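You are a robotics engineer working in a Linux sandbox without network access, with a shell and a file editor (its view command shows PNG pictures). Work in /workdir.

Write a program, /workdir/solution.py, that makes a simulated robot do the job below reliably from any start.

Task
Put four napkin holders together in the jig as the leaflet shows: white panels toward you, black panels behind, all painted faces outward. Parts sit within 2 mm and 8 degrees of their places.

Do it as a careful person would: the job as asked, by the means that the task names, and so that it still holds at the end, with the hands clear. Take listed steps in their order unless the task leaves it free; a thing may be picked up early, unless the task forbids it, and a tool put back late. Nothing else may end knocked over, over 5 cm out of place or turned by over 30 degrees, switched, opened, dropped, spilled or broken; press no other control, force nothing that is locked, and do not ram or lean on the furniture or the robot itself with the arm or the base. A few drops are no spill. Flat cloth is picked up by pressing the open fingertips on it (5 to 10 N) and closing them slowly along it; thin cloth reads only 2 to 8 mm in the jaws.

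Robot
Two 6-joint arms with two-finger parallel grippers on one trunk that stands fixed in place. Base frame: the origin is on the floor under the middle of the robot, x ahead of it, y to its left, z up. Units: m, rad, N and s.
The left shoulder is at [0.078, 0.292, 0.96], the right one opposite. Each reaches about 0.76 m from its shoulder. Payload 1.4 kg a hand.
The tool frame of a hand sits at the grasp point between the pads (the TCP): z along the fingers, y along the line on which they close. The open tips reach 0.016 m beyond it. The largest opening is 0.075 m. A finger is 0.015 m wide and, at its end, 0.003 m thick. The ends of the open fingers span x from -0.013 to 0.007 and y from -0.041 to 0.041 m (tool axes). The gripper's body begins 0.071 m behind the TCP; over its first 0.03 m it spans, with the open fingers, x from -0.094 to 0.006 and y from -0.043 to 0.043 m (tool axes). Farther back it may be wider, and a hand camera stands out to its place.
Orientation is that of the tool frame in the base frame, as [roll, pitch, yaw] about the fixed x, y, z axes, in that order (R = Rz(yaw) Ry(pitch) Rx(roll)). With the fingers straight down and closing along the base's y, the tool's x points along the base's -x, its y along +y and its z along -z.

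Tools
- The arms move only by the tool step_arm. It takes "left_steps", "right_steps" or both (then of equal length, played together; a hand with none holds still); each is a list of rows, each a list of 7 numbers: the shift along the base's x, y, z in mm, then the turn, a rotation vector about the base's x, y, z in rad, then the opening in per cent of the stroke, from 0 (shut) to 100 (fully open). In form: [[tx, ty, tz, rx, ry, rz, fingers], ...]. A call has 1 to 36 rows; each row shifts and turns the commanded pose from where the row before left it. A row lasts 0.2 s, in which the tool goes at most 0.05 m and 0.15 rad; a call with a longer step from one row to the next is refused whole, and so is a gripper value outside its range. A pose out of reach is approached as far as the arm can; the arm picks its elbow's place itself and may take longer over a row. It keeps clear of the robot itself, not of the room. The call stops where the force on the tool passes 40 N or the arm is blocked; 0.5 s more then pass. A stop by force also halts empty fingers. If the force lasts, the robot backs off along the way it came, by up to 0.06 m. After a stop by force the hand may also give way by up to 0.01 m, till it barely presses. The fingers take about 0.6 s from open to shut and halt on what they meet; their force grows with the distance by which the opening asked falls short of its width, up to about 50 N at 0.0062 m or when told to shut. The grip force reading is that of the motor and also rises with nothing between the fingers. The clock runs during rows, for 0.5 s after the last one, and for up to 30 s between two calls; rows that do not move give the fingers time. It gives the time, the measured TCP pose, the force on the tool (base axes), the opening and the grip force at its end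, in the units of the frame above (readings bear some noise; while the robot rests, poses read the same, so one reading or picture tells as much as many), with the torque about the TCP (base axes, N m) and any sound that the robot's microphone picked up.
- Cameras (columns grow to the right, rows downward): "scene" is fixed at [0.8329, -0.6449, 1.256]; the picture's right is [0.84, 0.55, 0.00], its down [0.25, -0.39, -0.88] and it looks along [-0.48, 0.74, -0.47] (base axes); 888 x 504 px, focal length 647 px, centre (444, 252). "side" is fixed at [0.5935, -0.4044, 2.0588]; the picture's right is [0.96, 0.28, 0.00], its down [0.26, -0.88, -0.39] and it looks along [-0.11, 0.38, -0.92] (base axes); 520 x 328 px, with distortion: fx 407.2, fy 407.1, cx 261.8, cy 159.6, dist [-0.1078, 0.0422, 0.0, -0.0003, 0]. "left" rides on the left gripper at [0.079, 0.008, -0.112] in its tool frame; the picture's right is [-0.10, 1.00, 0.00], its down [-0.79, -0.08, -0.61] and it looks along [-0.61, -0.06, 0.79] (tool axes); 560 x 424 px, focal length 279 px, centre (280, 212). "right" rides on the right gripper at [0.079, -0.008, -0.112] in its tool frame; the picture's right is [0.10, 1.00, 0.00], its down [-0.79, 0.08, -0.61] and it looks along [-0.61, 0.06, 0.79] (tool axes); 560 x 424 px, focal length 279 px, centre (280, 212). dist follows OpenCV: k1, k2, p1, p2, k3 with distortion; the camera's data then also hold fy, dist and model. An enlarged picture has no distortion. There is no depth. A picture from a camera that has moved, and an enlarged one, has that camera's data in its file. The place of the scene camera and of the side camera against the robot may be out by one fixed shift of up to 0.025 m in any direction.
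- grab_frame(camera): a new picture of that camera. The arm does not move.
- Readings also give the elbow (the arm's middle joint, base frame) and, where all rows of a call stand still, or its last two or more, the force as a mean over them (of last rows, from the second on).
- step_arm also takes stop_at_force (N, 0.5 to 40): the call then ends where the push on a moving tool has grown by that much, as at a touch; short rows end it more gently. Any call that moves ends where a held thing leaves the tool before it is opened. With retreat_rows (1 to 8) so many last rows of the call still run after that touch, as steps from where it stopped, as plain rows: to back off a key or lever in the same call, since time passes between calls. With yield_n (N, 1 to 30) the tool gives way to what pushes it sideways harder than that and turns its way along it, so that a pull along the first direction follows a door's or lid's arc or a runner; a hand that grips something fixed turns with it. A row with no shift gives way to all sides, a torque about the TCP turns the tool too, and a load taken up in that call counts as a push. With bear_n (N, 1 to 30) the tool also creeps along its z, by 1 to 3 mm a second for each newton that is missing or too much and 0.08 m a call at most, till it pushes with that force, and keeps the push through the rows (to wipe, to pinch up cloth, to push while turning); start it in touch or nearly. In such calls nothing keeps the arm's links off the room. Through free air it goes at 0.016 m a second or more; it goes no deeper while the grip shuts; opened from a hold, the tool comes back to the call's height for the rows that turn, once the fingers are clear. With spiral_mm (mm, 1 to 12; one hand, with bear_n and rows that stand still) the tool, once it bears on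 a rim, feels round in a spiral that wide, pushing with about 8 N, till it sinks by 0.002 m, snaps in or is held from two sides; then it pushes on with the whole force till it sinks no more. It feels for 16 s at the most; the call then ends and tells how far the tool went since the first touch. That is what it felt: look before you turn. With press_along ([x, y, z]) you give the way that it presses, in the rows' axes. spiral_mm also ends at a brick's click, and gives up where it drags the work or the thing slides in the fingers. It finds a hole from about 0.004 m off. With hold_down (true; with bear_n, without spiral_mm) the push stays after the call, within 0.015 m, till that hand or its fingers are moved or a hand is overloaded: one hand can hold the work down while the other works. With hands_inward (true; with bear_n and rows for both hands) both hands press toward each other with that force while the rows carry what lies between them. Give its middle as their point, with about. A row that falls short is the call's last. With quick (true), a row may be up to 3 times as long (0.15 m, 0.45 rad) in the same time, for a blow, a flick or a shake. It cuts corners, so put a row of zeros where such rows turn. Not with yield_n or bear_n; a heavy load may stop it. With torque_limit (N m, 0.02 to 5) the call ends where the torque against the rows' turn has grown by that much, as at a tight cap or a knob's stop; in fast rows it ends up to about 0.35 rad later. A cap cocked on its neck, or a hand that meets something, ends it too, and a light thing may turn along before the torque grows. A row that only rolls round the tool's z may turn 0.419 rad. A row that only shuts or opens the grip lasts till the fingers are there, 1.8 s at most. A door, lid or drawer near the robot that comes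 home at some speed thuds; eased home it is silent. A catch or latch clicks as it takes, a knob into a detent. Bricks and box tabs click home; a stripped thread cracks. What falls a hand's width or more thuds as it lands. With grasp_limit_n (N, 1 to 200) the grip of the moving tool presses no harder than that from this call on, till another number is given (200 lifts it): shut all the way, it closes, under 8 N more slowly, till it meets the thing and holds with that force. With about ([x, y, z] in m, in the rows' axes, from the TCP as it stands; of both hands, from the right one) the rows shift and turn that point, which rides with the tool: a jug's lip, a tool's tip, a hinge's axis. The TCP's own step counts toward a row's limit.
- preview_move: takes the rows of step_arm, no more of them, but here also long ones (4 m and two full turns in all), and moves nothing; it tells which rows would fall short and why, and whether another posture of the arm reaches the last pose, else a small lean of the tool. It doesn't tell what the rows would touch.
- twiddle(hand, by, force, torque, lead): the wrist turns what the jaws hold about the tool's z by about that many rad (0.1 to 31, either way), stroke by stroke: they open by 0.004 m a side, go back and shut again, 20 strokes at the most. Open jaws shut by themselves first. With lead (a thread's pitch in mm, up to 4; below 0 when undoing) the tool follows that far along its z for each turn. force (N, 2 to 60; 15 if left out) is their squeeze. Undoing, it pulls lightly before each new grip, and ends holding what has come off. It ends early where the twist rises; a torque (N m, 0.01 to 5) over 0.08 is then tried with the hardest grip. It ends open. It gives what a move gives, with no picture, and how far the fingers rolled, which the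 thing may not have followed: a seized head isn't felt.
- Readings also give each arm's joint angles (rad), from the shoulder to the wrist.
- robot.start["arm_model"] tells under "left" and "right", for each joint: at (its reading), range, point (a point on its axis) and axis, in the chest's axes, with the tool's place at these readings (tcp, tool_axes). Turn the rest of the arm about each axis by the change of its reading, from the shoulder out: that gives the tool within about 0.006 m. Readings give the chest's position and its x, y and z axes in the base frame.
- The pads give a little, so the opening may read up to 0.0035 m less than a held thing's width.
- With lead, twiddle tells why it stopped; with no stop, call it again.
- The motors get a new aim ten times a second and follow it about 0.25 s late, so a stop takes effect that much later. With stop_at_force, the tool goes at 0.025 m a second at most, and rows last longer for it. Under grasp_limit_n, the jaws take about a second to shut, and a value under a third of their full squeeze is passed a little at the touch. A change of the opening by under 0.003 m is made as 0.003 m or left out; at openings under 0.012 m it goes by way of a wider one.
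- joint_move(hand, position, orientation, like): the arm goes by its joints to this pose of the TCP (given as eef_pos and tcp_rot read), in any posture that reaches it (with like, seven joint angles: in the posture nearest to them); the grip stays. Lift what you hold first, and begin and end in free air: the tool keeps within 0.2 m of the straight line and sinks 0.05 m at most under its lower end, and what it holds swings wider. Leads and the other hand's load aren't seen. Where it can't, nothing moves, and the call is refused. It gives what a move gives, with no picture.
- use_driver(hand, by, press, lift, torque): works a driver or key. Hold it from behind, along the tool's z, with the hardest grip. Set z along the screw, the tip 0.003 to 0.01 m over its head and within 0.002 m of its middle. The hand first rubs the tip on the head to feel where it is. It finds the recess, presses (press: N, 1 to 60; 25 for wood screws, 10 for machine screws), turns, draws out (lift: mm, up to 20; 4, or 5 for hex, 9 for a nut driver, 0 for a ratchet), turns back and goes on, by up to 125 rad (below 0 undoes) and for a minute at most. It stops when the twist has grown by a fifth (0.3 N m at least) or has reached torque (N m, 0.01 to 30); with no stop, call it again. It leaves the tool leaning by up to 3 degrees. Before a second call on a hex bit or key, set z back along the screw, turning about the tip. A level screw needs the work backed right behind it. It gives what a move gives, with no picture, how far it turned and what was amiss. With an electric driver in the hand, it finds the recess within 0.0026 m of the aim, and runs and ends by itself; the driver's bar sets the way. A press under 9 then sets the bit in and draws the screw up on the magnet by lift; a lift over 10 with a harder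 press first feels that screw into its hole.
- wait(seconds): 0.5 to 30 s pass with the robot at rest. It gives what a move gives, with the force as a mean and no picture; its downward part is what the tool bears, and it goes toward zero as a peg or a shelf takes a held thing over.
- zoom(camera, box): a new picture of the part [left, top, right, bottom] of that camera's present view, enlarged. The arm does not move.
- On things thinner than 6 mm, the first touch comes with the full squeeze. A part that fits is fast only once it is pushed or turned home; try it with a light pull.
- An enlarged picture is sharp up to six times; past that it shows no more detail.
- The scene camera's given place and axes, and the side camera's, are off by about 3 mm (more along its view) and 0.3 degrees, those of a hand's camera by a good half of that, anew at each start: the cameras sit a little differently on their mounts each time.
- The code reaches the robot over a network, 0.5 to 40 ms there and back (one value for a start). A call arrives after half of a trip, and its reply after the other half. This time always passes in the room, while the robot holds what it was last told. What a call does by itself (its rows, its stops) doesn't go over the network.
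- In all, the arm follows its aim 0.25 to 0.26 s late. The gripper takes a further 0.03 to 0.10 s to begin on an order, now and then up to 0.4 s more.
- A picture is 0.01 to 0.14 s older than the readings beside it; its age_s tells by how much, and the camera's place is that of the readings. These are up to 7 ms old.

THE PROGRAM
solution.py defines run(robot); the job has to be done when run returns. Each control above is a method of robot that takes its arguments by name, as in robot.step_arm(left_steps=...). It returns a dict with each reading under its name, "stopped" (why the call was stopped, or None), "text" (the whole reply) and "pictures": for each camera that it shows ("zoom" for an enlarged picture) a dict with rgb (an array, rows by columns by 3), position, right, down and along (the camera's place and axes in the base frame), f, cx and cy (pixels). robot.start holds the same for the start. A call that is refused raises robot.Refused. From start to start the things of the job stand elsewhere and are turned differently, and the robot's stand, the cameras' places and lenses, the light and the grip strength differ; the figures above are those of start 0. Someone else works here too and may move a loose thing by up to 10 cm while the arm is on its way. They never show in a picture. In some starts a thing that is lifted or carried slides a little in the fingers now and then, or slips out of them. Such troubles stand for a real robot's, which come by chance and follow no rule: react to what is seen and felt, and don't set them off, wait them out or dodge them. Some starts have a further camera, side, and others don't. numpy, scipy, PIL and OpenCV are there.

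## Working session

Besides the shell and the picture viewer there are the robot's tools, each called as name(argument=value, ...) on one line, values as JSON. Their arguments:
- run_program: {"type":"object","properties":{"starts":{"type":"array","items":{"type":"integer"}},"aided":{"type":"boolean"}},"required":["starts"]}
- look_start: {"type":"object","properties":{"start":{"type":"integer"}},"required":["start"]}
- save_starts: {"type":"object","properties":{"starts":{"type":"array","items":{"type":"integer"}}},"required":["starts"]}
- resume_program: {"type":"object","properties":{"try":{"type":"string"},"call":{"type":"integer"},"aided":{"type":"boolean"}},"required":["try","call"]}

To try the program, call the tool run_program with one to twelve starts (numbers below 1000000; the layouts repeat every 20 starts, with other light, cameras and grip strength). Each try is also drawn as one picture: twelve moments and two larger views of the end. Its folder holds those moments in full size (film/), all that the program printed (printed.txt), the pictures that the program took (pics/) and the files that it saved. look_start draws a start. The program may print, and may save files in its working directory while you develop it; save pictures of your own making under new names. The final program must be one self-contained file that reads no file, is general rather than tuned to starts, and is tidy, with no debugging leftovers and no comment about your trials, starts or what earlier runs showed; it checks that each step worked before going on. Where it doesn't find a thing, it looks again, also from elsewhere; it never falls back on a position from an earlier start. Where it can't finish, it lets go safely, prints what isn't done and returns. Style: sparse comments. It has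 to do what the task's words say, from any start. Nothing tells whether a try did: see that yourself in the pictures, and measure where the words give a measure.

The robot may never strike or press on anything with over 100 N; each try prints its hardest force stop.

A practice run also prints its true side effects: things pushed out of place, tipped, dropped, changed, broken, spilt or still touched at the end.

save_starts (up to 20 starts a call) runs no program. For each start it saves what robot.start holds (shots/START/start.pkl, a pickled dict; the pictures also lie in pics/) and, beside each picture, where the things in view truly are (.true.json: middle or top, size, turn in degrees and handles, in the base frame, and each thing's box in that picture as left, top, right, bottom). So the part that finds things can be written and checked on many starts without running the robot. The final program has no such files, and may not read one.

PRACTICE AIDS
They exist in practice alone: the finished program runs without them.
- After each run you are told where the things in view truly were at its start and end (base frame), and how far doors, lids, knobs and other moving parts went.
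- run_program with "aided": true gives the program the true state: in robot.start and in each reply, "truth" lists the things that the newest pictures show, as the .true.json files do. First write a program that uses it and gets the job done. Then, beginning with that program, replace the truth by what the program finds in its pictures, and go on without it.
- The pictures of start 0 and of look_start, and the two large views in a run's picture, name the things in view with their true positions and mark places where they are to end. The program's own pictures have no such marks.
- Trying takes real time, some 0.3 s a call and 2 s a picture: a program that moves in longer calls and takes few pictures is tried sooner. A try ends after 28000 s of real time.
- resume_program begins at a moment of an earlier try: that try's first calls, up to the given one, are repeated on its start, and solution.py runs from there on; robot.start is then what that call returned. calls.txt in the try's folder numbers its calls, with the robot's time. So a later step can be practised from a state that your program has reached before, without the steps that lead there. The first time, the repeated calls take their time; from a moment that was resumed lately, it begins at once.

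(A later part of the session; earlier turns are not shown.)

```bash
cd /workdir && cat parts/d_arm.py
```

```text
# ---------------------------------------------------------------- the arms

SHOULDER, UPPER, FORE, LINK, FLANGE = 0.02, 0.264, 0.25224, 0.074, shift(0.044, 0, 0.1662)
# The elbow stays bent: stretched out, the arm reads its joints' friction as large forces.
LOWEST = np.array([-2.0, -1.45, 0.43, -1.22, -1.45, -1.99])
HIGHEST = np.array([2.0, 1.98, 2.72, 1.72, 1.45, 1.99])
LEVERS = np.array([0.5, 0.5, 0.4, 0.25, 0.2, 0.12])
STROKE = 0.075
TRANSIT = 12 * MM
PALM_SKIN = np.vstack([skin(solid, 30 * MM) for solid in PALM])
LINK_SKINS = [skin(solid, 60 * MM) for solid in LINKS]
FINGER_SKIN = np.vstack([skin(solid, step * MM) for solid, step in zip(finger_solids(0), (9, 16, 30))])


def forward(q):
    """Frames of upper arm, forearm, wrist and tool, from the arm's root."""
    swing, lift, elbow, pitch, yaw, roll = np.moveaxis(q, -1, 0)
    upper = rot("z", swing) @ shift(SHOULDER) @ rot("y", lift)
    fore = upper @ shift(z=UPPER) @ rot("y", elbow)
    wrist = fore @ shift(z=FORE) @ rot("y", pitch) @ shift(z=LINK)
    return upper, fore, wrist, wrist @ rot("x", yaw) @ rot("z", roll) @ FLANGE


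def inverse(T):
    """Joint angles for tool poses; out of reach the elbow comes out negative."""
    x, y, z = np.moveaxis((T @ inv(FLANGE))[..., :3, 3], -1, 0)
    swing = np.arctan2(y, x)
    M = rot("z", -swing) @ T
    tip = np.arctan2(M[..., 0, 2], M[..., 2, 2]) % (2 * math.pi)
    out, up = np.hypot(x, y) - SHOULDER - LINK * np.sin(tip), z - LINK * np.cos(tip)
    cosine = (out ** 2 + up ** 2 - UPPER ** 2 - FORE ** 2) / (2 * UPPER * FORE)
    elbow = np.arccos(np.clip(cosine, -1, 1)) + np.minimum(1 - cosine, 0)
    lift = np.arctan2(out, up) - np.arctan2(FORE * np.sin(elbow), UPPER + FORE * np.cos(elbow))
    yaw, roll = -np.arcsin(np.clip(M[..., 1, 2], -1, 1)), np.arctan2(M[..., 1, 0], M[..., 1, 1])
    return np.stack([swing, lift, elbow, tip - lift - elbow, yaw, roll], -1)


def leeway(q):
    """How far joint angles are from their nearest limit."""
    return np.minimum(q - LOWEST, HIGHEST - q).min(-1)


def hand_skin(opening):
    """Points on a hand, and the room that each needs: least at the fingertips."""
    finger = FINGER_SKIN + [0, opening / 2, 0]
    points = np.vstack([finger, finger * [1, -1, 1], PALM_SKIN])
    return points, np.clip(0.09 * (15 * MM - points[:, 2]), 0, 8 * MM)


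def damped(step):
    """A correction with its small parts cut down, since each move scatters by about as much."""
    return step * (1 - 0.45 * np.exp(-(step / np.repeat([2.5 * MM, 0.6 * DEG], 3)) ** 2))


class Rig:
    """Kalman filter for where the station stands and how each arm differs from its readings.

    Each arm has joint offsets, sag under its own weight, play that changes as it moves, and a tool offset.
    """
    PLAY = np.array([0.2, 0.15, 0.2, 0.25, 0.3, 0.3]) * DEG
    BACKLASH = np.array([0.15, 0.03, 0.03, 0.05, 0.3, 0.15]) * DEG

    def __init__(self, station, rough):
        arm = np.r_[[2.2 * DEG] * 6, [0.8 * DEG] * 3, self.PLAY, [1 * MM] * 3, [0.2 * DEG] * 3]
        self.station, self.state = station, np.zeros(48)
        place, turn = (25 * MM, 3 * DEG) if rough else (13 * MM, 0.5 * DEG)
        self.cov = np.diag(np.r_[place, place, 2 * MM, 0.05 * DEG, 0.05 * DEG, turn, arm, arm] ** 2)

    def floor(self, state=None):
        """The robot's base frame, seen from the station."""
        return inv(nudged(self.station, (self.state if state is None else state)[:6]))

    @staticmethod
    def slant(q, own):
        lift, fore, tip = (np.sin(q[..., 1:k].sum(-1)) for k in (2, 3, 4))
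        loads = np.stack([0.6 * lift + 0.4 * fore, fore, tip], -1)
        return own[:6] + own[9:15] + (loads * own[6:9]) @ np.eye(6)[1:4]

    def frames(self, arm, q, state=None):
        own = (self.state if state is None else state)[arm.block]
        root = self.floor(state) @ arm.root
        *links, tool = (root @ T for T in forward(q + self.slant(q, own)))
        return *links, tool @ pose(own[15:18], own[18:])

    def joints(self, arm, tool):
        own = self.state[arm.block]
        q = inverse(inv(self.floor() @ arm.root) @ tool @ inv(pose(own[15:18], own[18:])))
        reading = q - self.slant(q - self.slant(q, own), own)
        reading[..., 2] = np.where(q[..., 2] > 0.1, reading[..., 2], np.minimum(q[..., 2], reading[..., 2]))
        return reading

    def moved(self, arm, change):
        play = np.arange(9, 15) + arm.block.start
        keep = np.ones(len(self.state))
        keep[play] = np.exp(-abs(change) / 0.4 - norm(change) / 2)
        self.state *= keep
        self.cov *= np.outer(keep, keep)
        self.cov[play, play] += (1 - keep[play] ** 2) * self.PLAY ** 2 + np.minimum(abs(change), self.BACKLASH) ** 2

    def sensitivity(self, arm):
        """How the hand camera's pose depends on the state."""
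        def camera(state):
            return self.frames(arm, arm.q, state)[-1] @ arm.mount

        H, plain = np.zeros((6, len(self.state))), camera(0 * self.state)
        for k in np.r_[:6, arm.block]:
            H[:, k] = gap(plain, camera(1e-5 * np.eye(len(self.state))[k])) / 1e-5
        return H

    def loosened(self, arm, angle):
        play, cov = np.arange(9, 15) + arm.block.start, self.cov.copy()
        cov[play, play] += angle ** 2
        return cov

    def absorb(self, arm, cov, H, camera, information):
        gain = cov @ H.T @ inv(np.eye(6) + information @ H @ cov @ H.T) @ information
        before = self.state
        for _ in range(4):
            self.state = before + gain @ (gap(arm.tool @ arm.mount, camera) + H @ (self.state - before))
        cov = cov - gain @ H @ cov
        self.cov = (cov + cov.T) / 2


class Arm:
    def __init__(self, cell, side):
        self.cell, self.robot, self.side = cell, cell.robot, side
        sign = 1 if side == "left" else -1
        self.block = slice(6, 27) if side == "left" else slice(27, 48)
        self.root = cell.chest @ shift(0.06, 0.3 * sign)
        self.rest = np.array([0.35 * sign, -0.2, 1.5, 1.6, 0, 0])
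        self.read(self.robot.start)
        self.lens = View(self.robot.start["pictures"][side])
        self.mount = inv(self.reading) @ self.lens.stated
        self.asked, self.calibrated = STROKE, False
        self.load = self.grasp = self.width = None
        self.barred = []

    def read(self, reply):
        turn = Rotation.from_euler("xyz", reply[self.side + "_tcp_rot"]).as_rotvec()
        self.reading = pose(reply[self.side + "_eef_pos"], turn)
        self.q = inverse(inv(self.root) @ self.reading)
        self.opening = reply[self.side + "_opening"]

    @property
    def tool(self):
        return self.cell.rig.frames(self, self.q)[-1]

    @property
    def cargo(self):
        return None if self.load is None else carry(inv(self.grasp), self.load.skin)

    def joints(self, tool):
        return self.cell.rig.joints(self, tool)

    def bodies(self, q=None):
        *links, tool = self.cell.rig.frames(self, self.q if q is None else q)
        return [Body(finger_solids(round(self.opening, 3)) + PALM, tool)] + [Body([s], T) for s, T in zip(LINKS, links)]

    def room(self, q, bodies, opening=None, cargo=None):
        """Clearance of the arm at each of these joint angles. Cargo is points that ride with the tool."""
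        *links, tool = self.cell.rig.frames(self, q)
        points, margins = hand_skin(self.opening if opening is None else opening)
        if cargo is not None:
            points, margins = np.vstack([points, cargo]), np.r_[margins, np.zeros(len(cargo))]
        limbs = np.hstack([carry(T, points) for T, points in zip(links[1:], LINK_SKINS[1:])])
        room = clearance(np.hstack([carry(tool, points), limbs]), np.r_[margins, [8 * MM] * limbs.shape[1]], bodies)
        for solid, T in zip(LINKS[:2], links):
            local = carry(inv(T) @ tool, points[points[:, 2] > -0.146][::2])
            room = np.minimum(room, 2 * TRANSIT + 4 * (local @ solid.normals.T - solid.offsets).max(2).min(1))
        for posture in self.barred:
            room = np.minimum(room, abs(q - posture) @ LEVERS - 0.04)
        return room

    # -- moving

    def step(self, rows, **options):
        rows = [[*map(float, row[:3] / MM), *map(float, row[3:]), 100 * (self.asked / STROKE)] for row in np.array(rows)]
        for k in range(0, len(rows), 36):
            reply = self.robot.step_arm(**{self.side + "_steps": rows[k:k + 36]}, **options)
            self.cell.note(reply)
            if reply["stopped"]:
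                return reply["stopped"]
        return None

    def grip(self, opening):
        before, self.asked = self.asked, min(opening, STROKE)
        if self.asked != before:
            self.step(np.zeros((3, 6)))

    def follow(self, tools, pace, **options):
        """Shift and turn the commanded pose as from each of these tool poses to the next."""
        readings, rows = self.root @ forward(self.joints(np.array(tools)))[-1], []
        for change in map(gap, readings, readings[1:]):
            count = 1 + int(max(norm(change[:3]) / pace, norm(change[3:]) / min(12 * pace, 0.08)))
            rows += [change / count] * count
        return self.step(rows, **options)

    def move(self, goal, pace=15 * MM, **options):
        return self.follow([self.tool, goal], pace, **options)

    def balk(self, q):
        """The arm does not get on towards these joint angles: back off, and shun that way for now."""
        ahead = (q - self.q) / (abs(q - self.q) @ LEVERS)
        self.barred.append(self.q + 0.04 * ahead)
        self.sweep(self.q - 0.02 * ahead)
        raise Setback(f"the {self.side} arm is held back")

    def steer(self, goal, look, near, tries=4, **options):
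        """Move and look in turns till the tool is near its goal."""
        for _ in range(tries):
            start = self.tool
            aim = nudged(start, damped(gap(start, goal())))
            stopped = self.move(aim, **options)
            if not stopped and amiss(self.tool, aim) > max(12 * MM, 0.6 * amiss(start, aim)):
                self.balk(self.joints(aim))
            if look:
                look()
            if stopped or amiss(self.tool, goal()) < near:
                break

    def sweep(self, q):
        """Go straight in joint space, easing in and out."""
        change = q - self.q
        count = 2 + int(max(abs(change) @ LEVERS / 0.04, abs(change).sum() / 0.1))
        shares = np.linspace(0, 1, count + 1)
        shares -= 0.4 * np.sin(2 * math.pi * shares) / (2 * math.pi)
        readings = self.root @ forward(self.q + shares[:, None] * change)[-1]
        return self.step(list(map(gap, readings, readings[1:])))

    def route(self, goal):
        """Joint angles to pass on a free way to the goal, or None."""
        cargo, bodies = self.cargo, self.cell.obstacles(self)
        ends = self.room(np.array([self.q, goal]), bodies, cargo=cargo)

        def free(a, b):
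            line = np.linspace(a, b, 2 + int(abs(b - a) @ LEVERS / 0.015))
            need = np.full(len(line), TRANSIT)
            for q, room in zip((self.q, goal), ends):
                need = np.minimum(need, room - 1 * MM + 0.1 * abs(line - q) @ LEVERS)
            return np.all(self.room(line, bodies, cargo=cargo) >= need)

        if free(self.q, goal):
            return [goal]
        for scatter in (0.12, 0.3, 0.6):
            mix = np.clip(random.uniform(-0.3, 1.3, (200, 1)), 0, 1)
            vias = self.q + mix * (goal - self.q) + scatter * (random.normal(size=(200, 6)) - [0, 1, 0, 0, 0, 0])
            vias = vias[leeway(vias) > 0]
            nodes = np.vstack([self.q, goal, vias[self.room(vias, bodies, cargo=cargo) > 1.5 * TRANSIT][:50]])
            lengths = norm((nodes[:, None] - nodes) * LEVERS, axis=2) + 0.05
            lengths[0, 1] = lengths[1, 0] = np.inf
            sound = set()
            for _ in range(120):
                before = dijkstra(lengths, indices=1, return_predecessors=True)[1]
                if before[0] < 0:
                    break
                way = [0]
                while way[-1] != 1:
                    way.append(before[way[-1]])
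                for a, b in zip(way, way[1:]):
                    if (a, b) not in sound and not free(nodes[a], nodes[b]):
                        lengths[a, b] = lengths[b, a] = np.inf
                        break
                    sound.add((a, b))
                else:
                    return nodes[way[1:]]
        return None

    def travel(self, goal, way=None):
        way = self.route(goal) if way is None else way
        if way is None:
            raise Setback(f"no free way for the {self.side} arm")
        for q in way:
            stopped = self.sweep(q)
            if stopped:
                raise Setback(f"the {self.side} arm was stopped on its way: {stopped}")
            if amiss(self.tool, self.cell.rig.frames(self, q)[-1]) > 0.045:
                self.balk(q)
        if abs(goal - self.q) @ LEVERS > 8 * MM:
            self.sweep(goal)

    def park(self):
        if abs(self.rest - self.q) @ LEVERS > 0.04:
            way = self.route(self.rest)
            if way is None:
                self.other.travel(self.other.rest)
            self.travel(self.rest, way)

    # -- looking

    def place_view(self, view):
        tool = self.tool
        view.T = tool @ self.mount
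        view.covers = [Body(finger_solids(round(self.opening, 3)) + PALM[:1], tool, rides=True),
                       self.cell.trunk(), *self.other.bodies()]
        return view

    def shoot(self, box=None):
        return self.place_view(self.cell.shoot(self.side, box))

    def frame(self, points, least=100):
        self.lens.T = self.tool @ self.mount
        return self.lens.box(points, least)

    def calibrate(self):
        """Find the fingertips in the hand's own picture, and from them how the camera is mounted."""
        view = self.shoot([170, 120, 390, 280])
        view.covers = []
        tips = Body(fingertip_solids(self.opening), self.tool)
        result = fit_body([view], tips, self.cell.scene(), spread(2.2, 0.05))
        if result.share > 0.7 and result.count > 40:
            self.mount, self.calibrated = inv(tips.T) @ view.T, True
            self.cell.rig.cov = self.cell.rig.loosened(self, 0.5 * DEG)

    def locate(self, box=None):
        """Take a picture and correct the arm's place by the station's edges in it."""
        cell, rig, view = self.cell, self.cell.rig, self.shoot(box)
        H = rig.sensitivity(self)
        for doubt in (0.03 * DEG, 0.7 * DEG, 1.5 * DEG):
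            cov = rig.loosened(self, doubt)
            self.place_view(view).covers += [Body(arm.load.solids, arm.load.T, arm is self) for arm in cell.arms if arm.load]
            result = fit_camera(view, [cell.station], cell.scene(), H @ cov @ H.T + spread(0.3, 0.06))
            unsure = np.trace((H @ cov @ H.T)[:3, :3]) > (12 * MM) ** 2
            view.placed = result.share > 0.55 and result.count > (170 if unsure else 40)
            if view.placed:
                rig.absorb(self, cov, H, view.T, result.information)
                cell.sync()
            if view.placed or result.total < 80:
                break
        return self.place_view(view)

    def viewpoints(self, target, span=(0.18, 0.3), facing=(0, 0, 1), bodies=()):
        """Joint angles from which the camera has a clear sight of the target points, best first."""
        count, middle = 6000, np.mean(target, axis=0)
        away = facing + random.normal(size=(count, 3)) * random.uniform(0.1, 0.8, (count, 1))
        away /= norm(away, axis=1)[:, None]
        distance = span[0] + (span[1] - span[0]) * random.exponential(0.6, count)
        eye = middle + away * distance[:, None]
        camera = shift(*eye.T) @ rot("z", np.arctan2(away[:, 1], away[:, 0])) @ rot("y", np.arccos(away[:, 2]) - math.pi)
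        camera = camera @ rot("z", random.uniform(-math.pi, math.pi, count)) @ rot("x", -0.38)
        q = self.joints(camera @ inv(self.mount))
        cost = (2 * (1 - away @ facing) + 6 * np.maximum(distance - span[1], 0) + distance
                + 0.4 * abs(q - self.q) @ LEVERS + 0.1 * abs(q[:, 4]))
        order = [k for k in np.argsort(cost) if leeway(q[k]) > 0.05]
        obstacles = self.cell.obstacles(self) + list(bodies)
        for batch in np.array_split(order, len(order) // 100 + 1) if order else []:
            for k, room in zip(batch, self.room(q[batch], obstacles, cargo=self.cargo)):
                sight = np.linspace(eye[k], target, 40)[:-2].reshape(1, -1, 3)
                if room > 1.6 * TRANSIT and away[k] @ facing > 0.3 and clearance(sight, 0, obstacles, 1 * MM)[0] > 0:
                    yield q[k]

    def face(self, target, **wishes):
        """Go where the target points are in sight, and look."""
        draws = itertools.chain.from_iterable(self.viewpoints(target, **wishes) for _ in range(6))
        for q in itertools.islice(draws, 5):
            way = self.route(q)
            if way is not None:
                self.travel(q, way)
                return self.locate()
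        raise Setback(f"the {self.side} hand has no view of it")
```

```bash
cd /workdir && cat parts/f_plan.py
```

```text
# ---------------------------------------------------------------- choosing grips

HALF_TURN = rot("z", math.pi)
REGRIP = 20.0
UPRIGHT = 20 * DEG


class Grips:
    """Tool poses in a part's frame, the width that they hold, and what speaks against each."""

    def __init__(self, poses, width, cost):
        self.poses, self.width, self.cost = poses, width, cost + np.zeros(len(poses))
        self.opening = min(width + 0.011, STROKE)

    def where(self, chosen):
        return Grips(self.poses[chosen], self.width, self.cost[chosen])

    def best(self, extra, count):
        """The cheapest few, once this is added to their cost."""
        total = self.cost + extra
        return Grips(self.poses, self.width, total).where(np.argsort(total)[:min(count, np.isfinite(total).sum())])


def edge_grips(top, width, depth, places):
    """Across a lying part whose upper face has the frame top, with the fingertips this deep."""
    along, tilt, cant, flip = grid(np.array(places) * MM, np.arange(-52, 53, 6.5) * DEG,
                                   np.array([0, 9, -9, 18, -18]) * DEG, [0, math.pi])
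    height = -depth + 6.3 * MM * abs(np.sin(tilt)) - 0.44 * width * abs(np.sin(cant))
    poses = shift(along, 0, height) @ rot("x", cant) @ rot("z", flip) @ rot("y", math.pi + tilt) @ shift(z=-0.016)
    return Grips(top @ poses, width, tilt ** 2 + 20 * abs(along) + 8 * abs(cant))


def face_grips():
    """On the faces of a panel, from all round its rim."""
    rim = np.array([(x, z) for x in (-38, -26, -13, 0, 13, 26, 38) for z in (11, 57)]
                   + [(x, z) for x in (-38, 38) for z in (26, 42)]
                   + [(x, z) for x in (-49, -45, 45, 49) for z in (52, 58)]) * MM
    spot, tilt, flip = grid(range(len(rim)), np.arange(-180, 180, 7.5) * DEG, [0, math.pi])
    x, z = rim[spot.astype(int)].T
    poses = shift(x, 0, z) @ rot("y", math.pi + tilt) @ rot("z", flip)
    tips, roots = (abs(carry(poses, [[0, 0, depth]])[:, 0] - [0, 0, 0.0344]) for depth in (0.016, -0.024))
    fits = (tips[:, 0] < 0.044) & (tips[:, 2] < 0.028) & ((roots[:, 0] > 0.05) | (roots[:, 2] > 0.0344))
    return Grips(poses, 0.003, 0.5 * tilt ** 2 + 15 * abs(x) + 5000 * np.maximum(abs(x) - 0.04, 0)).where(fits)


GRIPS = {"base": [edge_grips(top, 0.05, 0.0047, [0, 4, -4, 15, -15, 28, -28, 36, -36, 42, -42]) for top in FACES["base"]],
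         "white": [face_grips()] + [edge_grips(top, 0.069, 0.0027, [0, 6, -6]) for top in FACES["white"]]}
GRIPS["black"] = GRIPS["white"]


class Place:
    """Where a part belongs: a pocket of the jig, or a pair of slots in the base that lies in a pocket."""

    def __init__(self, name, kind, T, pocket=None):
        self.name, self.kind, self.local, self.pocket = name, kind, T, pocket
        self.part, self.rightings = None, 0

    @property
    def T(self):
        if self.pocket is None:
            return self.local
        return (self.pocket.part.T if self.pocket.part else self.pocket.local) @ self.local

    def variants(self):
        return [self.T, self.T @ HALF_TURN] if self.kind == "base" else [self.T]


def rise(kind):
    """How far a part is lifted before it travels."""
    return 0.045 if kind == "base" else 0.095


def leans(part, grips):
    return grips.width < 0.01 and part.top[2, 2] > 0.1


def approach(part, grips, back):
    """Tool poses this far back from grips: the jaws come from above, but slide along the faces of a part that leans."""
    tools = part.T @ grips.poses
    return tools @ shift(z=-back) if leans(part, grips) else shift(z=back) @ tools


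def held(arm):
    return Grips(arm.grasp[None], arm.width, 0)


def effort(arm, tools, opening, lift, bodies, slack=0):
    """Cost of working at each tool pose and rising from it; infinite where the arm cannot. Slack trims the margins."""
    q = arm.joints(shift(z=np.array([0, 0.15, 0.5, 1]) * lift)[:, None] @ tools)
    margin = leeway(q).min(0) + 0.05 * slack
    able = np.flatnonzero(margin > 0)
    for level in q:
        if len(able):
            able = able[arm.room(level[able], bodies, opening) > -(0.4 + 1.5 * slack) * MM]
    cost = np.full(len(tools), np.inf)
    # The robot's own guard halts a hand that comes close to the trunk.
    cramped = 25 * MM - clearance(carry(tools[able], PALM_SKIN), 0, [arm.cell.trunk()], 25 * MM)
    cost[able] = 0.15 / (margin[able] + 0.05) + 150 * cramped
    return cost


def apart(holding, grips):
    """The room that each grip leaves to a hand that holds the part, also on its way in."""
    first = Body(finger_solids(min(holding.width + 0.021, STROKE)) + PALM, shift(z=1) @ holding.poses[0])
    points, margins = hand_skin(min(grips.width + 0.023, STROKE))
    tools = shift(z=1) @ grips.poses
    return np.min([clearance(carry(tools @ shift(z=-back), points), margins + 4 * MM, [first])
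                   for back in (0, 0.02, 0.045)], axis=0)


class Planner:
    def __init__(self, cell):
        self.cell, self.failures = cell, 0

    def surroundings(self, *without):
        return self.cell.scene(*without) + [self.cell.trunk()]

    def picking(self, arm, part, grips, slack=0):
        lift, bodies = rise(part.kind), self.surroundings(part)
        cost = effort(arm, part.T @ grips.poses, grips.opening, lift, bodies, slack)
        for back in (0.03, 0.06) if leans(part, grips) else ():
            cost += effort(arm, approach(part, grips, back), grips.opening, 0, bodies, slack)
        return cost

    def placing(self, arm, part, grips, place, slack=0):
        """Cost of setting a part in its place with each grip, for each way round."""
        cost = np.full((len(place.variants()), len(grips.poses)), np.inf)
        steady = ((abs(grips.poses[:, 0, 3]) < 0.031 + 0.005 * slack) & (grips.poses[:, 2, 2] < -0.6 + 0.06 * slack)
                  & (abs(grips.poses[:, 1, 1]) > 0.9))
        bodies = self.surroundings(part)
        for row, T in zip(cost, place.variants()):
            row[steady] = effort(arm, T @ grips.poses[steady], grips.opening - 0.003, rise(part.kind), bodies, slack)
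        return cost

    def setters(self, arm, part, place, count):
        """The best grips with which this arm can set a part in its place."""
        grips = GRIPS[part.kind][0]
        return grips.best(self.placing(arm, part, grips, place).min(0), count)

    def righting(self, place):
        """The arm and the tool pose for taking hold of a panel in its place, near where a hand is now."""
        options = []
        for arm in self.cell.arms:
            grips = GRIPS[place.kind][0]
            cost = grips.cost + self.placing(arm, place.part, grips, place, slack=1)[0]
            for k in np.flatnonzero(np.isfinite(cost)):
                tool = place.T @ grips.poses[k]
                options.append((cost[k] + 30 * amiss(arm.tool, shift(z=0.045) @ tool), arm, tool))
        if not options:
            raise Setback(f"the {place.name} {place.kind} panel leans out of reach")
        return min(options, key=lambda option: option[0])[1:]

    @staticmethod
    def covers(part, place):
        """Whether a loose part is in the way of a place."""
        column = np.vstack([carry(shift(z=z) @ place.T, SKINS[place.kind]) for z in (0, 0.006, 0.012)])
        return clearance(column[None], 0, [part])[0] < 3 * MM

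    def open_places(self, part, places):
        others = [other for other in self.cell.loose() if other is not part]
        return [place for place in places if not any(self.covers(other, place) for other in others)]

    def onward(self, arm, part, grips, places):
        """Cost of getting a part from each grip of this arm into one of the places."""
        if part.kind == "base" and grips.poses[0, 2, 2] < 0:
            cost = np.full(len(grips.poses), REGRIP)
        else:
            own = any(len(self.setters(arm, part, place, 1).poses) for place in places)
            cost = np.full(len(grips.poses), (2 if own else 3) * REGRIP)
            for place in places:
                final = self.setters(arm.other, part, place, 6)
                for k in range(len(final.poses)):
                    spare = apart(final.where([k]), grips)
                    cost = np.minimum(cost, np.where(spare > 3 * MM, REGRIP + final.cost[k] - 100 * spare + 2, np.inf))
        for place in self.open_places(part, places):
            cost = np.minimum(cost, self.placing(arm, part, grips, place).min(0))
        return cost

    def fetch(self, part, places, slack=0):
        """The cheapest way to pick a part up, as an arm and a grip, or None."""
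        options = []
        for arm, grips in itertools.product(self.cell.arms, GRIPS[part.kind]):
            grips = grips.best(self.picking(arm, part, grips, slack), 400)
            if len(grips.poses):
                whim = random.uniform(0, 1.5 * self.failures + 1e-9, len(grips.poses))
                options.append((arm, grips.best(self.onward(arm, part, grips, places) + whim, 1)))
        return min(options, key=lambda option: option[1].cost[0], default=None)

    def resting_spot(self, arm, pockets):
        """A tool pose that lays the held base on free table, whence it can be taken to a pocket."""
        part, bodies = arm.load, self.surroundings()
        x, y, yaw = grid(np.arange(-0.42, 0.43, 0.03), np.arange(-0.16, 0.17, 0.025), np.arange(0, 360, 15) * DEG)
        spots = shift(x, y, 0.0055) @ rot("z", yaw)
        rim = carry(spots, part.skin * [1, 1, 0] + [0, 0, 0.004])
        spots = spots[(rim[..., 1].min(1) > TABLE_EDGE) & (clearance(rim, 0, bodies) > 9 * MM)]
        closing = arm.grasp[:3, 1] * np.sign(arm.grasp[1, 1])
        grasp = rot("x", -math.atan2(closing[2], closing[1])) @ arm.grasp
        points, margins = hand_skin(0.061)
        lowest = min((carry(grasp, points)[:, 2] - margins).min(), carry(grasp, arm.cargo)[:, 2].min())
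        grasp = shift(z=-0.005 - lowest) @ grasp
        cost = effort(arm, spots @ grasp, 0.061, 0.045, bodies)
        spots, cost = spots[np.isfinite(cost)], cost[np.isfinite(cost)]
        onward = 3 * REGRIP + 100 * norm(spots[:, :2, 3] - (self.cell.rig.floor() @ shift(0.4))[:2, 3], axis=1)
        for taker, pocket in itertools.product(self.cell.arms, pockets):
            grips = self.setters(taker, part, pocket, 4)
            for grip, extra in zip(grips.poses, grips.cost):
                onward = np.minimum(onward, effort(taker, spots @ grip, grips.opening + 0.008, 0.045, bodies) + extra)
        if not len(spots):
            raise Setback("no free spot to lay a base on")
        return spots[np.argmin(cost + onward)] @ grasp

    def meeting(self, giver, places):
        """Where the giver should hold its part out, and the grip with which the other hand takes it."""
        taker, part, bodies = giver.other, giver.load, self.surroundings()
        grips = GRIPS[part.kind][0]
        spare = apart(held(giver), grips)
        grips = grips.best(np.where(spare > 0, -100 * spare, np.inf), 600)
        grips = grips.best(self.onward(taker, part, grips, places), 600)
        ways = shift(z=np.array([0, -0.05]))
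        for count in (30, 60, 60, 150, 600):
            chosen = grips.where(grips.cost < grips.cost[:1] + REGRIP / 2) if count < 600 else grips
            chosen = chosen.best(random.uniform(0, count / 100, len(chosen.cost)), count)
            poses = shift(*carry(self.cell.rig.floor(), random.uniform((0.28, -0.2, 0.88), (0.52, 0.2, 1.05), (20000, 3))).T)
            poses[:, :3, :3] = Rotation.random(len(poses), random).as_matrix()
            poses = poses[poses[:, 1, 3] > TABLE_EDGE + 0.05]
            q = giver.joints(poses @ giver.grasp @ ways[:, None])
            keep = np.flatnonzero(leeway(q).min(0) > 0.15)[:60000 // count]
            poses, own, q = poses[keep], leeway(q[:, keep]).min(0), q[0, keep]
            reach = taker.joints(poses[:, None] @ chosen.poses @ ways[:, None, None])
            other = leeway(reach).min(0)
            cost = (0.3 / own + abs(q - giver.q) @ LEVERS + 6 * poses[:, 2, 3])[:, None] + chosen.cost
            cost = np.where(other > 0.1, cost + 0.3 / np.maximum(other, 0.1), np.inf)
            for i, k in zip(*np.unravel_index(np.argsort(cost, axis=None)[:min(150, np.isfinite(cost).sum())], cost.shape)):
                if (giver.room(q[i, None], bodies, cargo=giver.cargo)[0] > TRANSIT
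                        and taker.room(reach[:, i, k], bodies + giver.bodies(q[i])[1:]).min() > 1.5 * TRANSIT):
                    return q[i], chosen.where([k])
        raise Setback("the hands find no way to meet")

    def dumping(self, arm):
        """A tool pose that brings the held part down onto free table, as flat as may be."""
        x, y, heading, tilt, roll = random.uniform((-0.4, -0.15, -3.2, 0, -3.2), (0.4, 0.15, 3.2, 1, 3.2), (4000, 5)).T
        tools = shift(x, y) @ rot("z", heading) @ rot("y", math.pi - tilt) @ rot("z", roll)
        tools[:, 2, 3] = 2 * MM - carry(tools, arm.cargo)[..., 2].min(1)
        cargo, bodies = carry(tools, arm.cargo), self.surroundings()
        free = (clearance(cargo * [1, 1, 0] + [0, 0, 0.01], 0, bodies) > 9 * MM) & (cargo[..., 1].min(1) > TABLE_EDGE)
        cost = effort(arm, tools[free], arm.width + 0.009, 0.045, bodies) + 100 * cargo[free, :, 2].max(1)
        if not np.isfinite(cost).any():
            raise Setback("no free spot to lay a part on")
        return tools[free][np.argmin(cost)]

    def touches(self, part):
        """Tool poses from which the shut fingertips can draw a lying part along.

        Upright fingertips hold by friction. Slanted ones slide, so they start beside a slot and hook a corner into it.
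        """
        count = 40000
        hook = (random.uniform(size=count) < 0.95) & (part.kind == "base")
        heading, roll = random.uniform(-math.pi, math.pi, (2, count))
        tilt = np.where(hook, random.uniform(0.5, 1.1, count), random.uniform(-UPRIGHT, UPRIGHT, count))
        tools = rot("z", heading) @ rot("y", math.pi - tilt) @ rot("z", roll * hook)
        tips = carry(tools, grid((-0.0055, 0.0055), (-0.003, 0.003), (0.016, 0.01)).T)
        weight = np.exp((tips[..., 2].min(1, keepdims=True) - tips[..., 2]) / (0.2 * MM))
        lowest = np.einsum("nk,nkc->nc", weight / weight.sum(1, keepdims=True), tips)
        flanks = tips - lowest[:, None]
        blunt = (abs(flanks[..., :2]) * [0.25, 0.4] - flanks[..., 2:]).max((1, 2)) > 0.1 * MM
        spots = random.uniform(-1, 1, (count, 3)) * (part.half - 10 * MM) * [1, 1, 0]
        spots[hook] = np.sign(spots[hook]) * [0.028, 0.015, 0]
        tools[:, :3, 3] = spots - lowest
        under = carry(part.top, part.underside)
        gaps = np.minimum(clearance(under[:, None], 0, self.surroundings(part)), under[:, 2] - under[:, 2].min())
        borne = part.underside[gaps < 2.5 * MM, None, :2] + grid((-MM, MM), (-MM, MM)).T
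        sides = ConvexHull(borne.reshape(-1, 2)).equations
        overhang = np.maximum((spots[:, :2] @ sides[:, :2].T + sides[:, 2]).max(1) + 3 * MM, 0)
        cost = tilt ** 2 + 20 * norm(spots, axis=1) + 600 * overhang
        return Grips(part.top @ tools, 0, cost).where(~(hook & blunt))

    def slides(self, part):
        """Poses to which a lying part can be drawn: down on the table, or still on what bears it."""
        bodies, level = self.surroundings(part), shift(z=2 * part.half[2] - part.top[2, 3]) @ part.level()
        outline, middle = carry(part.T, part.skin) + [0, 0, 1.5 * MM], part.top[:3, 3]
        least = min(clearance(outline[None], 0, bodies)[0], 1 * MM) - 1 * MM
        for length, heading in grid([0.02, 0.04, 0.07, 0.1, 0.14, 0.19], np.arange(0, 360, 20) * DEG).T:
            slide = length * np.array([math.cos(heading), math.sin(heading), 0])
            swept = outline + np.linspace(0, slide, 20)[:, None]
            if clearance(swept, 0, bodies).min() < least or (middle + slide)[1] < TABLE_EDGE + 0.035:
                continue
            if clearance(carry(shift(*slide + [0, 0, 0.004]) @ level, part.skin)[None], 0, bodies)[0] > 3 * MM:
                yield shift(*slide) @ level
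            elif clearance(swept[-1:], 0, bodies)[0] < 3 * MM:
                yield shift(*slide) @ part.T

    def coaxing(self, part):
        """How to drag a part to where it can be gripped: the arm, the tool's pose on it and the part's new pose."""
        start, bodies, best, least = part.T, self.surroundings(part), None, np.inf
        touches, reach = self.touches(part), []
        for arm in self.cell.arms:
            near = touches.best(np.where(leeway(arm.joints(touches.poses)) > 0, 0, np.inf), 2000)
            reach.append((arm, near.best(effort(arm, shift(z=0.002) @ near.poses, 0, 0.03, bodies), 60)))
        for end, (arm, tools) in itertools.product(self.slides(part), reach):
            slide = (end - start)[:3, 3]
            for share in (1, 0.66, 0.33):
                drawn = shift(*slide * [share, share, share == 1] + [0, 0, 0.002]) @ tools.poses
                tools = tools.best(effort(arm, drawn, 0, 0.03, bodies) / 3, 60)
            cost = 0.3 * tools.cost.min(initial=np.inf) + 15 * norm(slide) + random.uniform(0, 0.1 + self.failures)
            if cost + 1 < least:
                part.T, grips = end, GRIPS[part.kind][0]
                ease = np.sort(np.concatenate([grips.cost + self.picking(hand, part, grips) for hand in self.cell.arms]))
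                cost += min(ease[8], 30 + 100 * norm((self.cell.rig.floor() @ arm.root - end)[:2, 3]))
                if cost < least:
                    best, least = (arm, tools.poses[0], end), cost
        part.T = start
        return best
```

```bash
cd /workdir && cat parts/g_job.py
```

```text
# ---------------------------------------------------------------- the job

LEAN, PLAY = 2.5 * DEG, spread(0.5, (3, 0.5, 0.5))


def squared(part, grasp):
    """A grasp as the closed jaws make it: on the part's middle plane and square to it."""
    axis = np.eye(3)[abs(grasp[:3, 1]).argmax()]
    middle = (part.solids[0].low + part.solids[0].high) / 2
    closing = grasp[:3, 1] * np.sign(grasp[:3, 1] @ axis)
    return nudged(grasp, np.r_[axis * (middle - grasp[:3, 3]), np.cross(closing, axis)])


def sits(part, place):
    limits = np.repeat([MM, DEG], 3) * ((2.5, 2.5, 2, 12, 2, 2) if place.pocket else (1.8, 1.8, 1.4, 1.8, 1.4, 1.6))
    return any(np.all(abs(gap(T, part.T)) < limits) for T in place.variants())


def lean(place):
    return abs(gap(place.T, place.part.T)[3])


class Job:
    def __init__(self, robot):
        self.cell = Cell(robot)
        self.plan = Planner(self.cell)
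        rows = [[Place(f"{row} {side}", "base", shift(x, y, 0.0175)) for side, x in (("left", -0.064), ("right", 0.064))]
                for row, y in (("back", 0.046), ("front", -0.046))]
        slots = [("black", shift(y=0.02) @ HALF_TURN), ("white", shift(y=-0.02))]
        # The leaflet's order: all bases, then row by row from the back, black before white.
        self.steps = [rows[0] + rows[1]] + [[Place(pocket.name, kind, T, pocket) for pocket in row]
                                            for row in rows for kind, T in slots]
        self.places = [place for step in self.steps for place in step]
        self.walls = [place for place in self.places if place.pocket]
        self.fumbles = 0

    # -- taking

    def sight(self, arm, part):
        """Find a part again from close by."""
        view = arm.shoot(arm.frame(carry(part.T, part.corners), 190))
        priors = [spread((0.5, 0.3, 0.2), (1, 0.2, 0.3))] if part.racked else [spread(2, 3), spread(6, 7)]
        seen = self.cell.refit(part, [view], priors)
        if seen is False or not seen and part.top[2, 2] > 0.8:
            self.cell.lose(part)
        return view

    def arrive(self, arm, part, tool, opening):
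        """Go to a tool pose near a part, and tell whether the part lies as expected."""
        planned = part.T
        arm.other.park()
        arm.grip(opening)
        arm.travel(arm.joints(tool))
        if not arm.locate().placed and part.racked:
            raise Setback("the rack is not to be made out")
        self.cell.ground(part, self.sight(arm, part))
        return amiss(planned, part.T) < 5 * MM

    def clasp(self, arm, part, width):
        before = arm.asked
        arm.grip(0)
        if not max(width - 0.0045, 1.2 * MM) < arm.opening < width + 0.003:
            arm.grip(before)
            raise Setback(f"the {arm.side} hand did not get the {part.kind} part")
        arm.load, arm.width, arm.grasp = part, width, squared(part, inv(part.T) @ arm.tool)
        part.racked = False
        self.cell.sync()

    def pick(self, arm, part, grip):
        lift, bodies = rise(part.kind), self.plan.surroundings(part)
        for opening in np.minimum(grip.opening + np.array([0.009, 0.004, 0]), STROKE):
            if np.isfinite(effort(arm, part.T @ grip.poses, opening, lift, bodies)[0]):
                break
        by_faces = grip.width < 0.01

        def tool(back):
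            return approach(part, grip, back)[0]

        def look():
            return arm.locate() if by_faces else self.sight(arm, part)

        if not self.arrive(arm, part, tool(0.06 if leans(part, grip) else lift), opening):
            return
        arm.steer(lambda: tool(0.04 if by_faces else 0.016), look, 2 * MM)
        arm.steer(lambda: tool(0), look, 1.5 * MM, 3, pace=5 * MM, stop_at_force=20)
        if amiss(arm.tool, tool(0)) > 5.5 * MM:
            arm.balk(arm.joints(tool(0)))
        self.clasp(arm, part, grip.width)
        start = arm.tool
        arm.move(shift(z=0.024 if by_faces else 0.018) @ start, pace=4 * MM)
        arm.move(shift(z=lift) @ start)

    def drag(self, part):
        """Draw a part over the table under the shut fingertips."""
        way = self.plan.coaxing(part)
        if way is None:
            raise Setback(f"a {part.kind} part lies out of reach")
        arm, touch, end = way
        grip, slide = inv(part.T) @ touch, (end - part.T)[:2, 3]
        if not self.arrive(arm, part, shift(z=0.03) @ touch, 0):
            return
        arm.steer(lambda: shift(z=0.005) @ part.T @ grip, lambda: self.sight(arm, part), 1.8 * MM)
        tip = inv(part.top) @ part.T @ grip @ shift(z=0.016)
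        hooks = -tip[2, 2] < math.cos(UPRIGHT) - 0.01
        down = shift(z=(part.T @ grip - arm.tool)[2, 3] - (0.009 if hooks else 0.003)) @ arm.tool
        caught = shift(*part.top[:3, 1] * np.sign(tip[1, 3]) * 0.012 * hooks) @ down
        arm.follow([arm.tool, down, caught, shift(*slide) @ caught, shift(*slide, 0.015) @ caught], 4 * MM)
        arm.move(shift(z=0.03) @ arm.tool)
        part.T = end
        self.cell.forget(part)
        self.plan.failures += 0.5

    # -- holding

    def gauge(self, arm, views):
        """Correct the held part's pose in the hand from pictures."""
        slides = [spread((2, 0.5, 2), (0.6, 2, 0.6), arm.tool), spread((8, 3, 8), (3, 10, 3), arm.tool)]
        pads = arm.tool @ shift(z=0.01)
        swivels = pads @ rot("y", np.array([22, -22, 44, -44, 66, -66, 88, -88]) * DEG) @ inv(pads) @ arm.load.T
        if not self.cell.refit(arm.load, views, slides, swivels):
            raise Setback(f"the {arm.load.kind} part is not to be made out in the hand")
        arm.grasp = inv(arm.load.T) @ arm.tool

    @staticmethod
    def release(arm):
        start, arm.load = arm.tool, None
        arm.grip(arm.width + 0.009)
        arm.move(shift(z=0.045) @ start, pace=8 * MM)

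    def lay_down(self, arm, tool):
        arm.other.park()
        arm.travel(arm.joints(shift(z=0.045) @ tool))
        arm.locate()
        arm.steer(lambda: tool, arm.locate, 1.5 * MM, 3, pace=6 * MM, stop_at_force=20)
        self.release(arm)

    def discard(self, arm):
        part = arm.load
        self.lay_down(arm, self.plan.dumping(arm))
        self.cell.forget(part)

    def hand_over(self, giver, places):
        taker, part = giver.other, giver.load
        q, grip = self.plan.meeting(giver, places)
        taker.park()
        giver.travel(q)
        giver.locate()
        taker.grip(grip.width + 0.023)

        def tool(back):
            return part.T @ grip.poses[0] @ shift(z=-back)

        # The taker sees the part edge on as it closes in, so it has a look at the face beforehand.
        face = part.T @ FACES[part.kind][0]
        towards = (tool(0.05) @ taker.mount - face)[:3, 3]
        towards /= norm(towards)
        normal = face[:3, 2] * np.sign(face[:3, 2] @ (towards + [0, 0, 1]))
        facing = towards + 0.8 * normal + [0, 0, 0.4]
        taker.face([face[:3, 3] + 0.006 * normal], span=(0.17, 0.24), facing=facing / norm(facing))
        self.gauge(giver, [taker.shoot(taker.frame(carry(part.T, part.corners), 190))])
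        taker.travel(taker.joints(tool(0.05)))
        taker.steer(lambda: tool(0.035), None, 3 * MM)
        try:
            taker.steer(lambda: tool(0), None, 2 * MM, 3, pace=6 * MM, stop_at_force=20)
            self.clasp(taker, part, grip.width)
        except Setback:
            taker.move(tool(0.05), pace=8 * MM)
            raise
        giver.load = None
        giver.grip(giver.width + 0.021)
        giver.move(giver.tool @ shift(z=-0.05), pace=8 * MM)

    # -- setting in

    def lay_in(self, arm, home, look):
        """Dip one corner of a base into its pocket, then lay it flat against the end wall and the side wall in turn."""
        signs = np.array([(1, 1, 0), (1, -1, 0), (-1, 1, 0), (-1, -1, 0)])
        corners = signs * [0.05, 0.025, 0] - [0, 0, 0.0055]
        pivots = shift(*corners.T)
        edges = home @ pivots @ rot("x", -7 * DEG * signs[:, 1]) @ inv(pivots)
        dips = edges @ pivots @ rot("y", 3.5 * DEG * signs[:, 0]) @ inv(pivots)
        cost = effort(arm, shift(z=0.006) @ dips @ arm.grasp, 0.05, 0.01, self.plan.surroundings(), slack=1)
        k = np.argmin(cost + random.uniform(0, 0.2, 4))
        dip, edge = dips[k], edges[k]

        def tool(T, along, across, up=1.2):
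            return shift(*(home[:3, :3] @ (signs[k] * [along, across, 0]) + [0, 0, up]) * MM) @ T @ arm.grasp

        def heights():
            return (carry(arm.load.T, corners) - carry(home, corners))[:, 2]

        arm.steer(lambda: tool(dip, -3, -3, 7), look, 3 * MM, 2)
        for _ in range(3):
            arm.move(tool(dip, -3, -3), pace=2.5 * MM)
            look()
            if heights()[k] < 2.5 * MM:
                break
        # It hovers meanwhile: pressed down, it would not slide, and pressed sideways, it would not sink.
        arm.follow([arm.tool, tool(dip, 4, -3), tool(edge, 3.5, -3), tool(edge, 0, -2), tool(edge, 0, 4),
                    tool(home, 0, 3.5), tool(home, 0, 0, 0), tool(home, 0, 0, -3)], 2 * MM)
        look()
        return heights().max() < 2.4 * MM

    @staticmethod
    def slot_in(arm, place, look):
        """Lower a panel's tabs into their slots; where they land beside them, lift, correct and lower again."""
        def tool(height):
            return shift(z=height) @ place.T @ arm.grasp

        arm.steer(lambda: tool(0.008), look, 1.6 * MM, 3)
        way = [arm.tool]
        for _ in range(6):
            step = damped(gap(arm.load.T, place.T)) * [1, 1, 0, 1, 1, 1]
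            above = nudged(way[-1], step) if len(way) > 1 else nudged(arm.tool, step)
            depth = 0.011 if len(way) > 1 else (arm.load.T - place.T)[2, 3] + 0.0025
            arm.follow(way + [above, shift(z=-depth) @ above], 1.8 * MM)
            look()
            log("   LAND", gap(place.T, arm.load.T) * U)
            if (arm.load.T - place.T)[2, 3] > 7.5 * MM:
                return False
            if (arm.load.T - place.T)[2, 3] < 3 * MM:
                for _ in range(3):
                    if carry(inv(place.T) @ arm.load.T, [[-0.04, 0, 0], [0.04, 0, 0]])[:, 2].max() < 1 * MM:
                        return True
                    arm.move(shift(z=-0.002) @ tool(0), pace=1 * MM)
                    look()
                return False
            way = [arm.tool, shift(z=0.011) @ arm.tool]
        return False

    def insert(self, arm, place):
        cell, part, helper = self.cell, arm.load, arm.other
        way = np.argmin(self.plan.placing(arm, part, held(arm), place, slack=1))

        def tool(height):
            return shift(z=height) @ place.variants()[way] @ arm.grasp

        helper.park()
        arm.travel(arm.joints(tool(rise(part.kind))))
        arm.locate()
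        around = carry(place.T, grid((-0.06, 0.06), (-0.03, 0.03), (-0.005, 0.02)).T)
        if place.pocket:
            arm.move(tool(0.03))
            helper.face(carry(place.T, grid((-0.04, 0, 0.04), 0, 0.004).T), span=(0.16, 0.24),
                        facing=np.array([0, -0.82, 0.57]), bodies=arm.bodies(arm.joints(tool(0))))

        def second_view():
            return [helper.locate(helper.frame(np.vstack([around, carry(part.T, part.corners)])))] if place.pocket else []

        def look():
            views = [arm.locate(arm.frame(around, 260))] + second_view()
            if not any(view.placed for view in views):
                raise Setback("the jig is not to be made out")
            if place.pocket:
                cell.refit(place.pocket.part, views, [spread((0.3, 0.3, 0.02), (0.02, 0.02, 0.3))])
            self.gauge(arm, views)
            log("   LOOK err", gap(place.variants()[way], part.T) * U)
            return views

        for _ in range(4):
            self.verify(look())
            if not np.isfinite(self.plan.placing(arm, part, held(arm), place, slack=1.5)[way, 0]):
                raise Setback(f"the {part.kind} part lies badly in the hand")
            arm.steer(lambda: tool(0.014), look, 4 * MM)
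            if self.slot_in(arm, place, look) if place.pocket else self.lay_in(arm, place.variants()[way], look):
                break
            arm.move(shift(z=0.016) @ arm.tool, pace=5 * MM)
        else:
            raise Setback(f"the {part.kind} part does not go in")
        self.release(arm)
        cell.wait(1.5)
        views = [arm.locate(arm.frame(around, 260))] + second_view()
        if not cell.refit(part, views, [PLAY if place.pocket else spread(1, 1.5), spread(5, 6)]):
            cell.lose(part)
        log("   FINAL err", gap(place.variants()[way], part.T) * U)
        if not sits(part, place):
            raise Setback(f"the {part.kind} part does not sit")
        if not place.pocket:
            part.T = part.T @ HALF_TURN if way else part.T
            part.T = nudged(place.T, gap(place.T, part.T) * [1, 1, 0, 0, 0, 1])
        place.part, part.seat, self.plan.failures = part, place, 0
        arm.barred, helper.barred = [], []
        self.verify(views, place)
        self.steady(place)

    # -- keeping the panels up

    def verify(self, views, *known):
        """Check on the panels that stand; open the place of one that the pictures show to have left it."""
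        views = [view for view in views if view.placed]
        for place in self.walls[::-1]:
            part = place.part
            if part and views and place not in known:
                seen = self.cell.refit(part, views, [PLAY])
                log("   VERIFY", place.kind, place.name, seen, gap(place.T, part.T) * U)
                if seen is False or not sits(part, place):
                    place.part = part.seat = None
                    self.cell.lose(part)

    def right(self, place):
        """The slots leave a panel room to lean; taking hold of it from above sets it upright."""
        place.rightings += 1
        arm, tool = self.plan.righting(place)
        raised = shift(z=0.045) @ tool
        if arm.room(arm.joints(np.array([tool, raised])), arm.other.bodies()).min() < TRANSIT:
            arm.other.park()
        arm.grip(0.021)
        arm.travel(arm.joints(raised))
        arm.steer(lambda: raised, arm.locate, 2 * MM)
        arm.steer(lambda: shift(z=0.002) @ tool, arm.locate, 1.5 * MM, 2, pace=6 * MM, stop_at_force=20)
        arm.grip(0)
        arm.width, place.part.T = 0.003, place.T
        arm.move(shift(z=-0.002) @ arm.tool)
        self.release(arm)
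        self.cell.wait(1.5)
        self.verify([arm.locate(arm.frame(carry(place.T, grid((-0.06, 0.06), (-0.045, 0.045), (0, 0.04)).T), 260))])

    def steady(self, touched=None):
        """Set upright the panels that lean, the worst first; True if there was none."""
        for count in itertools.count():
            leaning = [place for place in self.walls if place.part and place.rightings < 12
                       and lean(place) > LEAN * (0.6 if place is touched else 1)]
            if not leaning:
                return count == 0
            touched = max(leaning, key=lean)
            self.right(touched)

    # -- the whole

    def deliver(self, arm):
        """Set the held part in; where this grip is unfit or has failed twice, change it."""
        part, plan = arm.load, self.plan
        places = plan.open_places(part, self.due(part.kind))
        if not places or self.fumbles >= 5:
            return self.discard(arm)
        if arm.width > 0.01:
            with contextlib.suppress(Setback):
                self.gauge(arm, [arm.shoot(arm.frame(carry(part.T, part.corners)))])
        costs = [plan.placing(arm, part, held(arm), place, slack=1).min() for place in places]
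        log("HOLD", arm.side, six(arm.grasp), np.array(costs))
        if np.isfinite(costs).any() and self.fumbles != 2:
            return self.insert(arm, places[np.argmin(costs)])
        if part.kind == "base" and arm.grasp[2, 2] < 0:
            return self.lay_down(arm, plan.resting_spot(arm, [pocket for pocket in self.steps[0] if not pocket.part]))
        return self.hand_over(arm, places)

    def choose(self, places):
        """Pick up the most fitting part for one of these places, or make one fit to be picked up."""
        cell, plan, kind, options = self.cell, self.plan, places[0].kind, []
        for part in cell.loose(kind):
            way = plan.fetch(part, places)
            if not way and part.top[2, 2] < 0.8:
                way = plan.fetch(part, places, slack=1) or plan.fetch(part, places, slack=2.5)
                if not way:
                    continue
            cost = way[1].cost[0] if way else 5 * REGRIP + random.uniform()
            cost -= 6 * REGRIP * any(plan.covers(part, place) for place in places) + 3 * REGRIP * (not part.racked)
            # Far black panels go first, while the hand can lean over the jig; near white ones while places are many.
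            options.append((cost + {"base": 0, "black": -2000, "white": 100}[kind] * part.T[1, 3], part, way))
        if not options:
            raise Setback(f"the {kind} parts are out of reach")
        _, part, way = min(options, key=lambda option: option[0])
        log("CHOOSE", kind, six(part.T), [round(o[0], 1) for o in options], way and (way[0].side, six(way[1].poses[0]), way[1].cost))
        if way:
            self.pick(way[0], part, way[1])
        else:
            self.drag(part)

    def inspect(self):
        """Look the holders over from both sides; True if nothing has to be put right."""
        views = []
        for arm in self.cell.nearest_arms(np.zeros(3))[::-1]:
            arm.other.park()
            side = -0.45 if arm.side == "left" else 0.45
            try:
                arm.face([[0, 0, 0.1]], span=(0.2, 0.28), facing=np.array([side, -0.45, 0.77]))
            except Setback:
                continue
            views.append(arm.locate(arm.frame(grid((-0.13, 0.13), (-0.09, 0.09), (0, 0.09)).T)))
        if not any(view.placed for view in views):
            raise Setback("the holders are not to be made out")
        self.verify(views)
        return self.steady()

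    def withdraw(self):
        """Lift the hands that are down among things."""
        for arm in self.cell.arms:
            if arm.room(arm.q[None], self.cell.scene(), cargo=arm.cargo)[0] < TRANSIT:
                arm.move(shift(z=0.045) @ arm.tool, pace=8 * MM)

    def due(self, kind=None):
        """The open places of the first step that is not held up by a stray part of another kind."""
        steps = [[place for place in step if not place.part and kind in (None, place.kind)] for step in self.steps]
        for places in filter(None, steps):
            strays = [part for part in self.cell.loose() if part.kind != places[0].kind]
            if not places[0].pocket or not any(self.plan.covers(part, place) for part in strays for place in places):
                return places
        return next(filter(None, steps), [])

    def recover(self):
        """Find the missing parts. A panel that turns out to stand in its place stays there."""
        places = [place for place in self.places if not place.part]
        self.cell.search(RACKS + [(place.kind, place.T) for place in places])
        for place in places:
            for part in self.cell.loose(place.kind):
                if place.pocket and sits(part, place):
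                    place.part, part.seat = part, place

    def advance(self):
        """Do what comes next; True once all is done and checked."""
        holder = next((arm for arm in self.cell.arms if arm.load), None)
        if self.cell.missing():
            self.recover()
        elif holder:
            self.deliver(holder)
        elif self.due():
            self.choose(self.due())
        else:
            return self.inspect()
        return False

    def work(self):
        for _ in range(250):
            try:
                if self.plan.failures:
                    self.withdraw()
                if self.advance():
                    return
                self.fumbles = 0
            except (Setback, self.cell.robot.Refused) as reason:
                log("SETBACK", reason)
                self.plan.failures += 1
                self.fumbles += 1
                if self.plan.failures > 16:
                    raise
        raise Setback("the work makes no headway")

    def leave(self):
        """Lay down whatever is still held, and take the hands clear."""
        for arm in sorted(self.cell.arms, key=lambda arm: arm.load is not None) * 2:
            with contextlib.suppress(Setback, self.cell.robot.Refused):
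                self.withdraw()
                if arm.load:
                    self.discard(arm)
                arm.park()


def run(robot):
    job = Job(robot)
    try:
        job.cell.survey()
        job.work()
    except Exception as reason:
        print(f"Stopped: {reason}.")
    if job.cell.rig:
        job.leave()
    undone = [f"{place.name} {place.kind}" for place in job.places if not place.part or lean(place) > LEAN]
    print(f"Not done: {', '.join(undone)}." if undone else "The four napkin holders are put together.")
```

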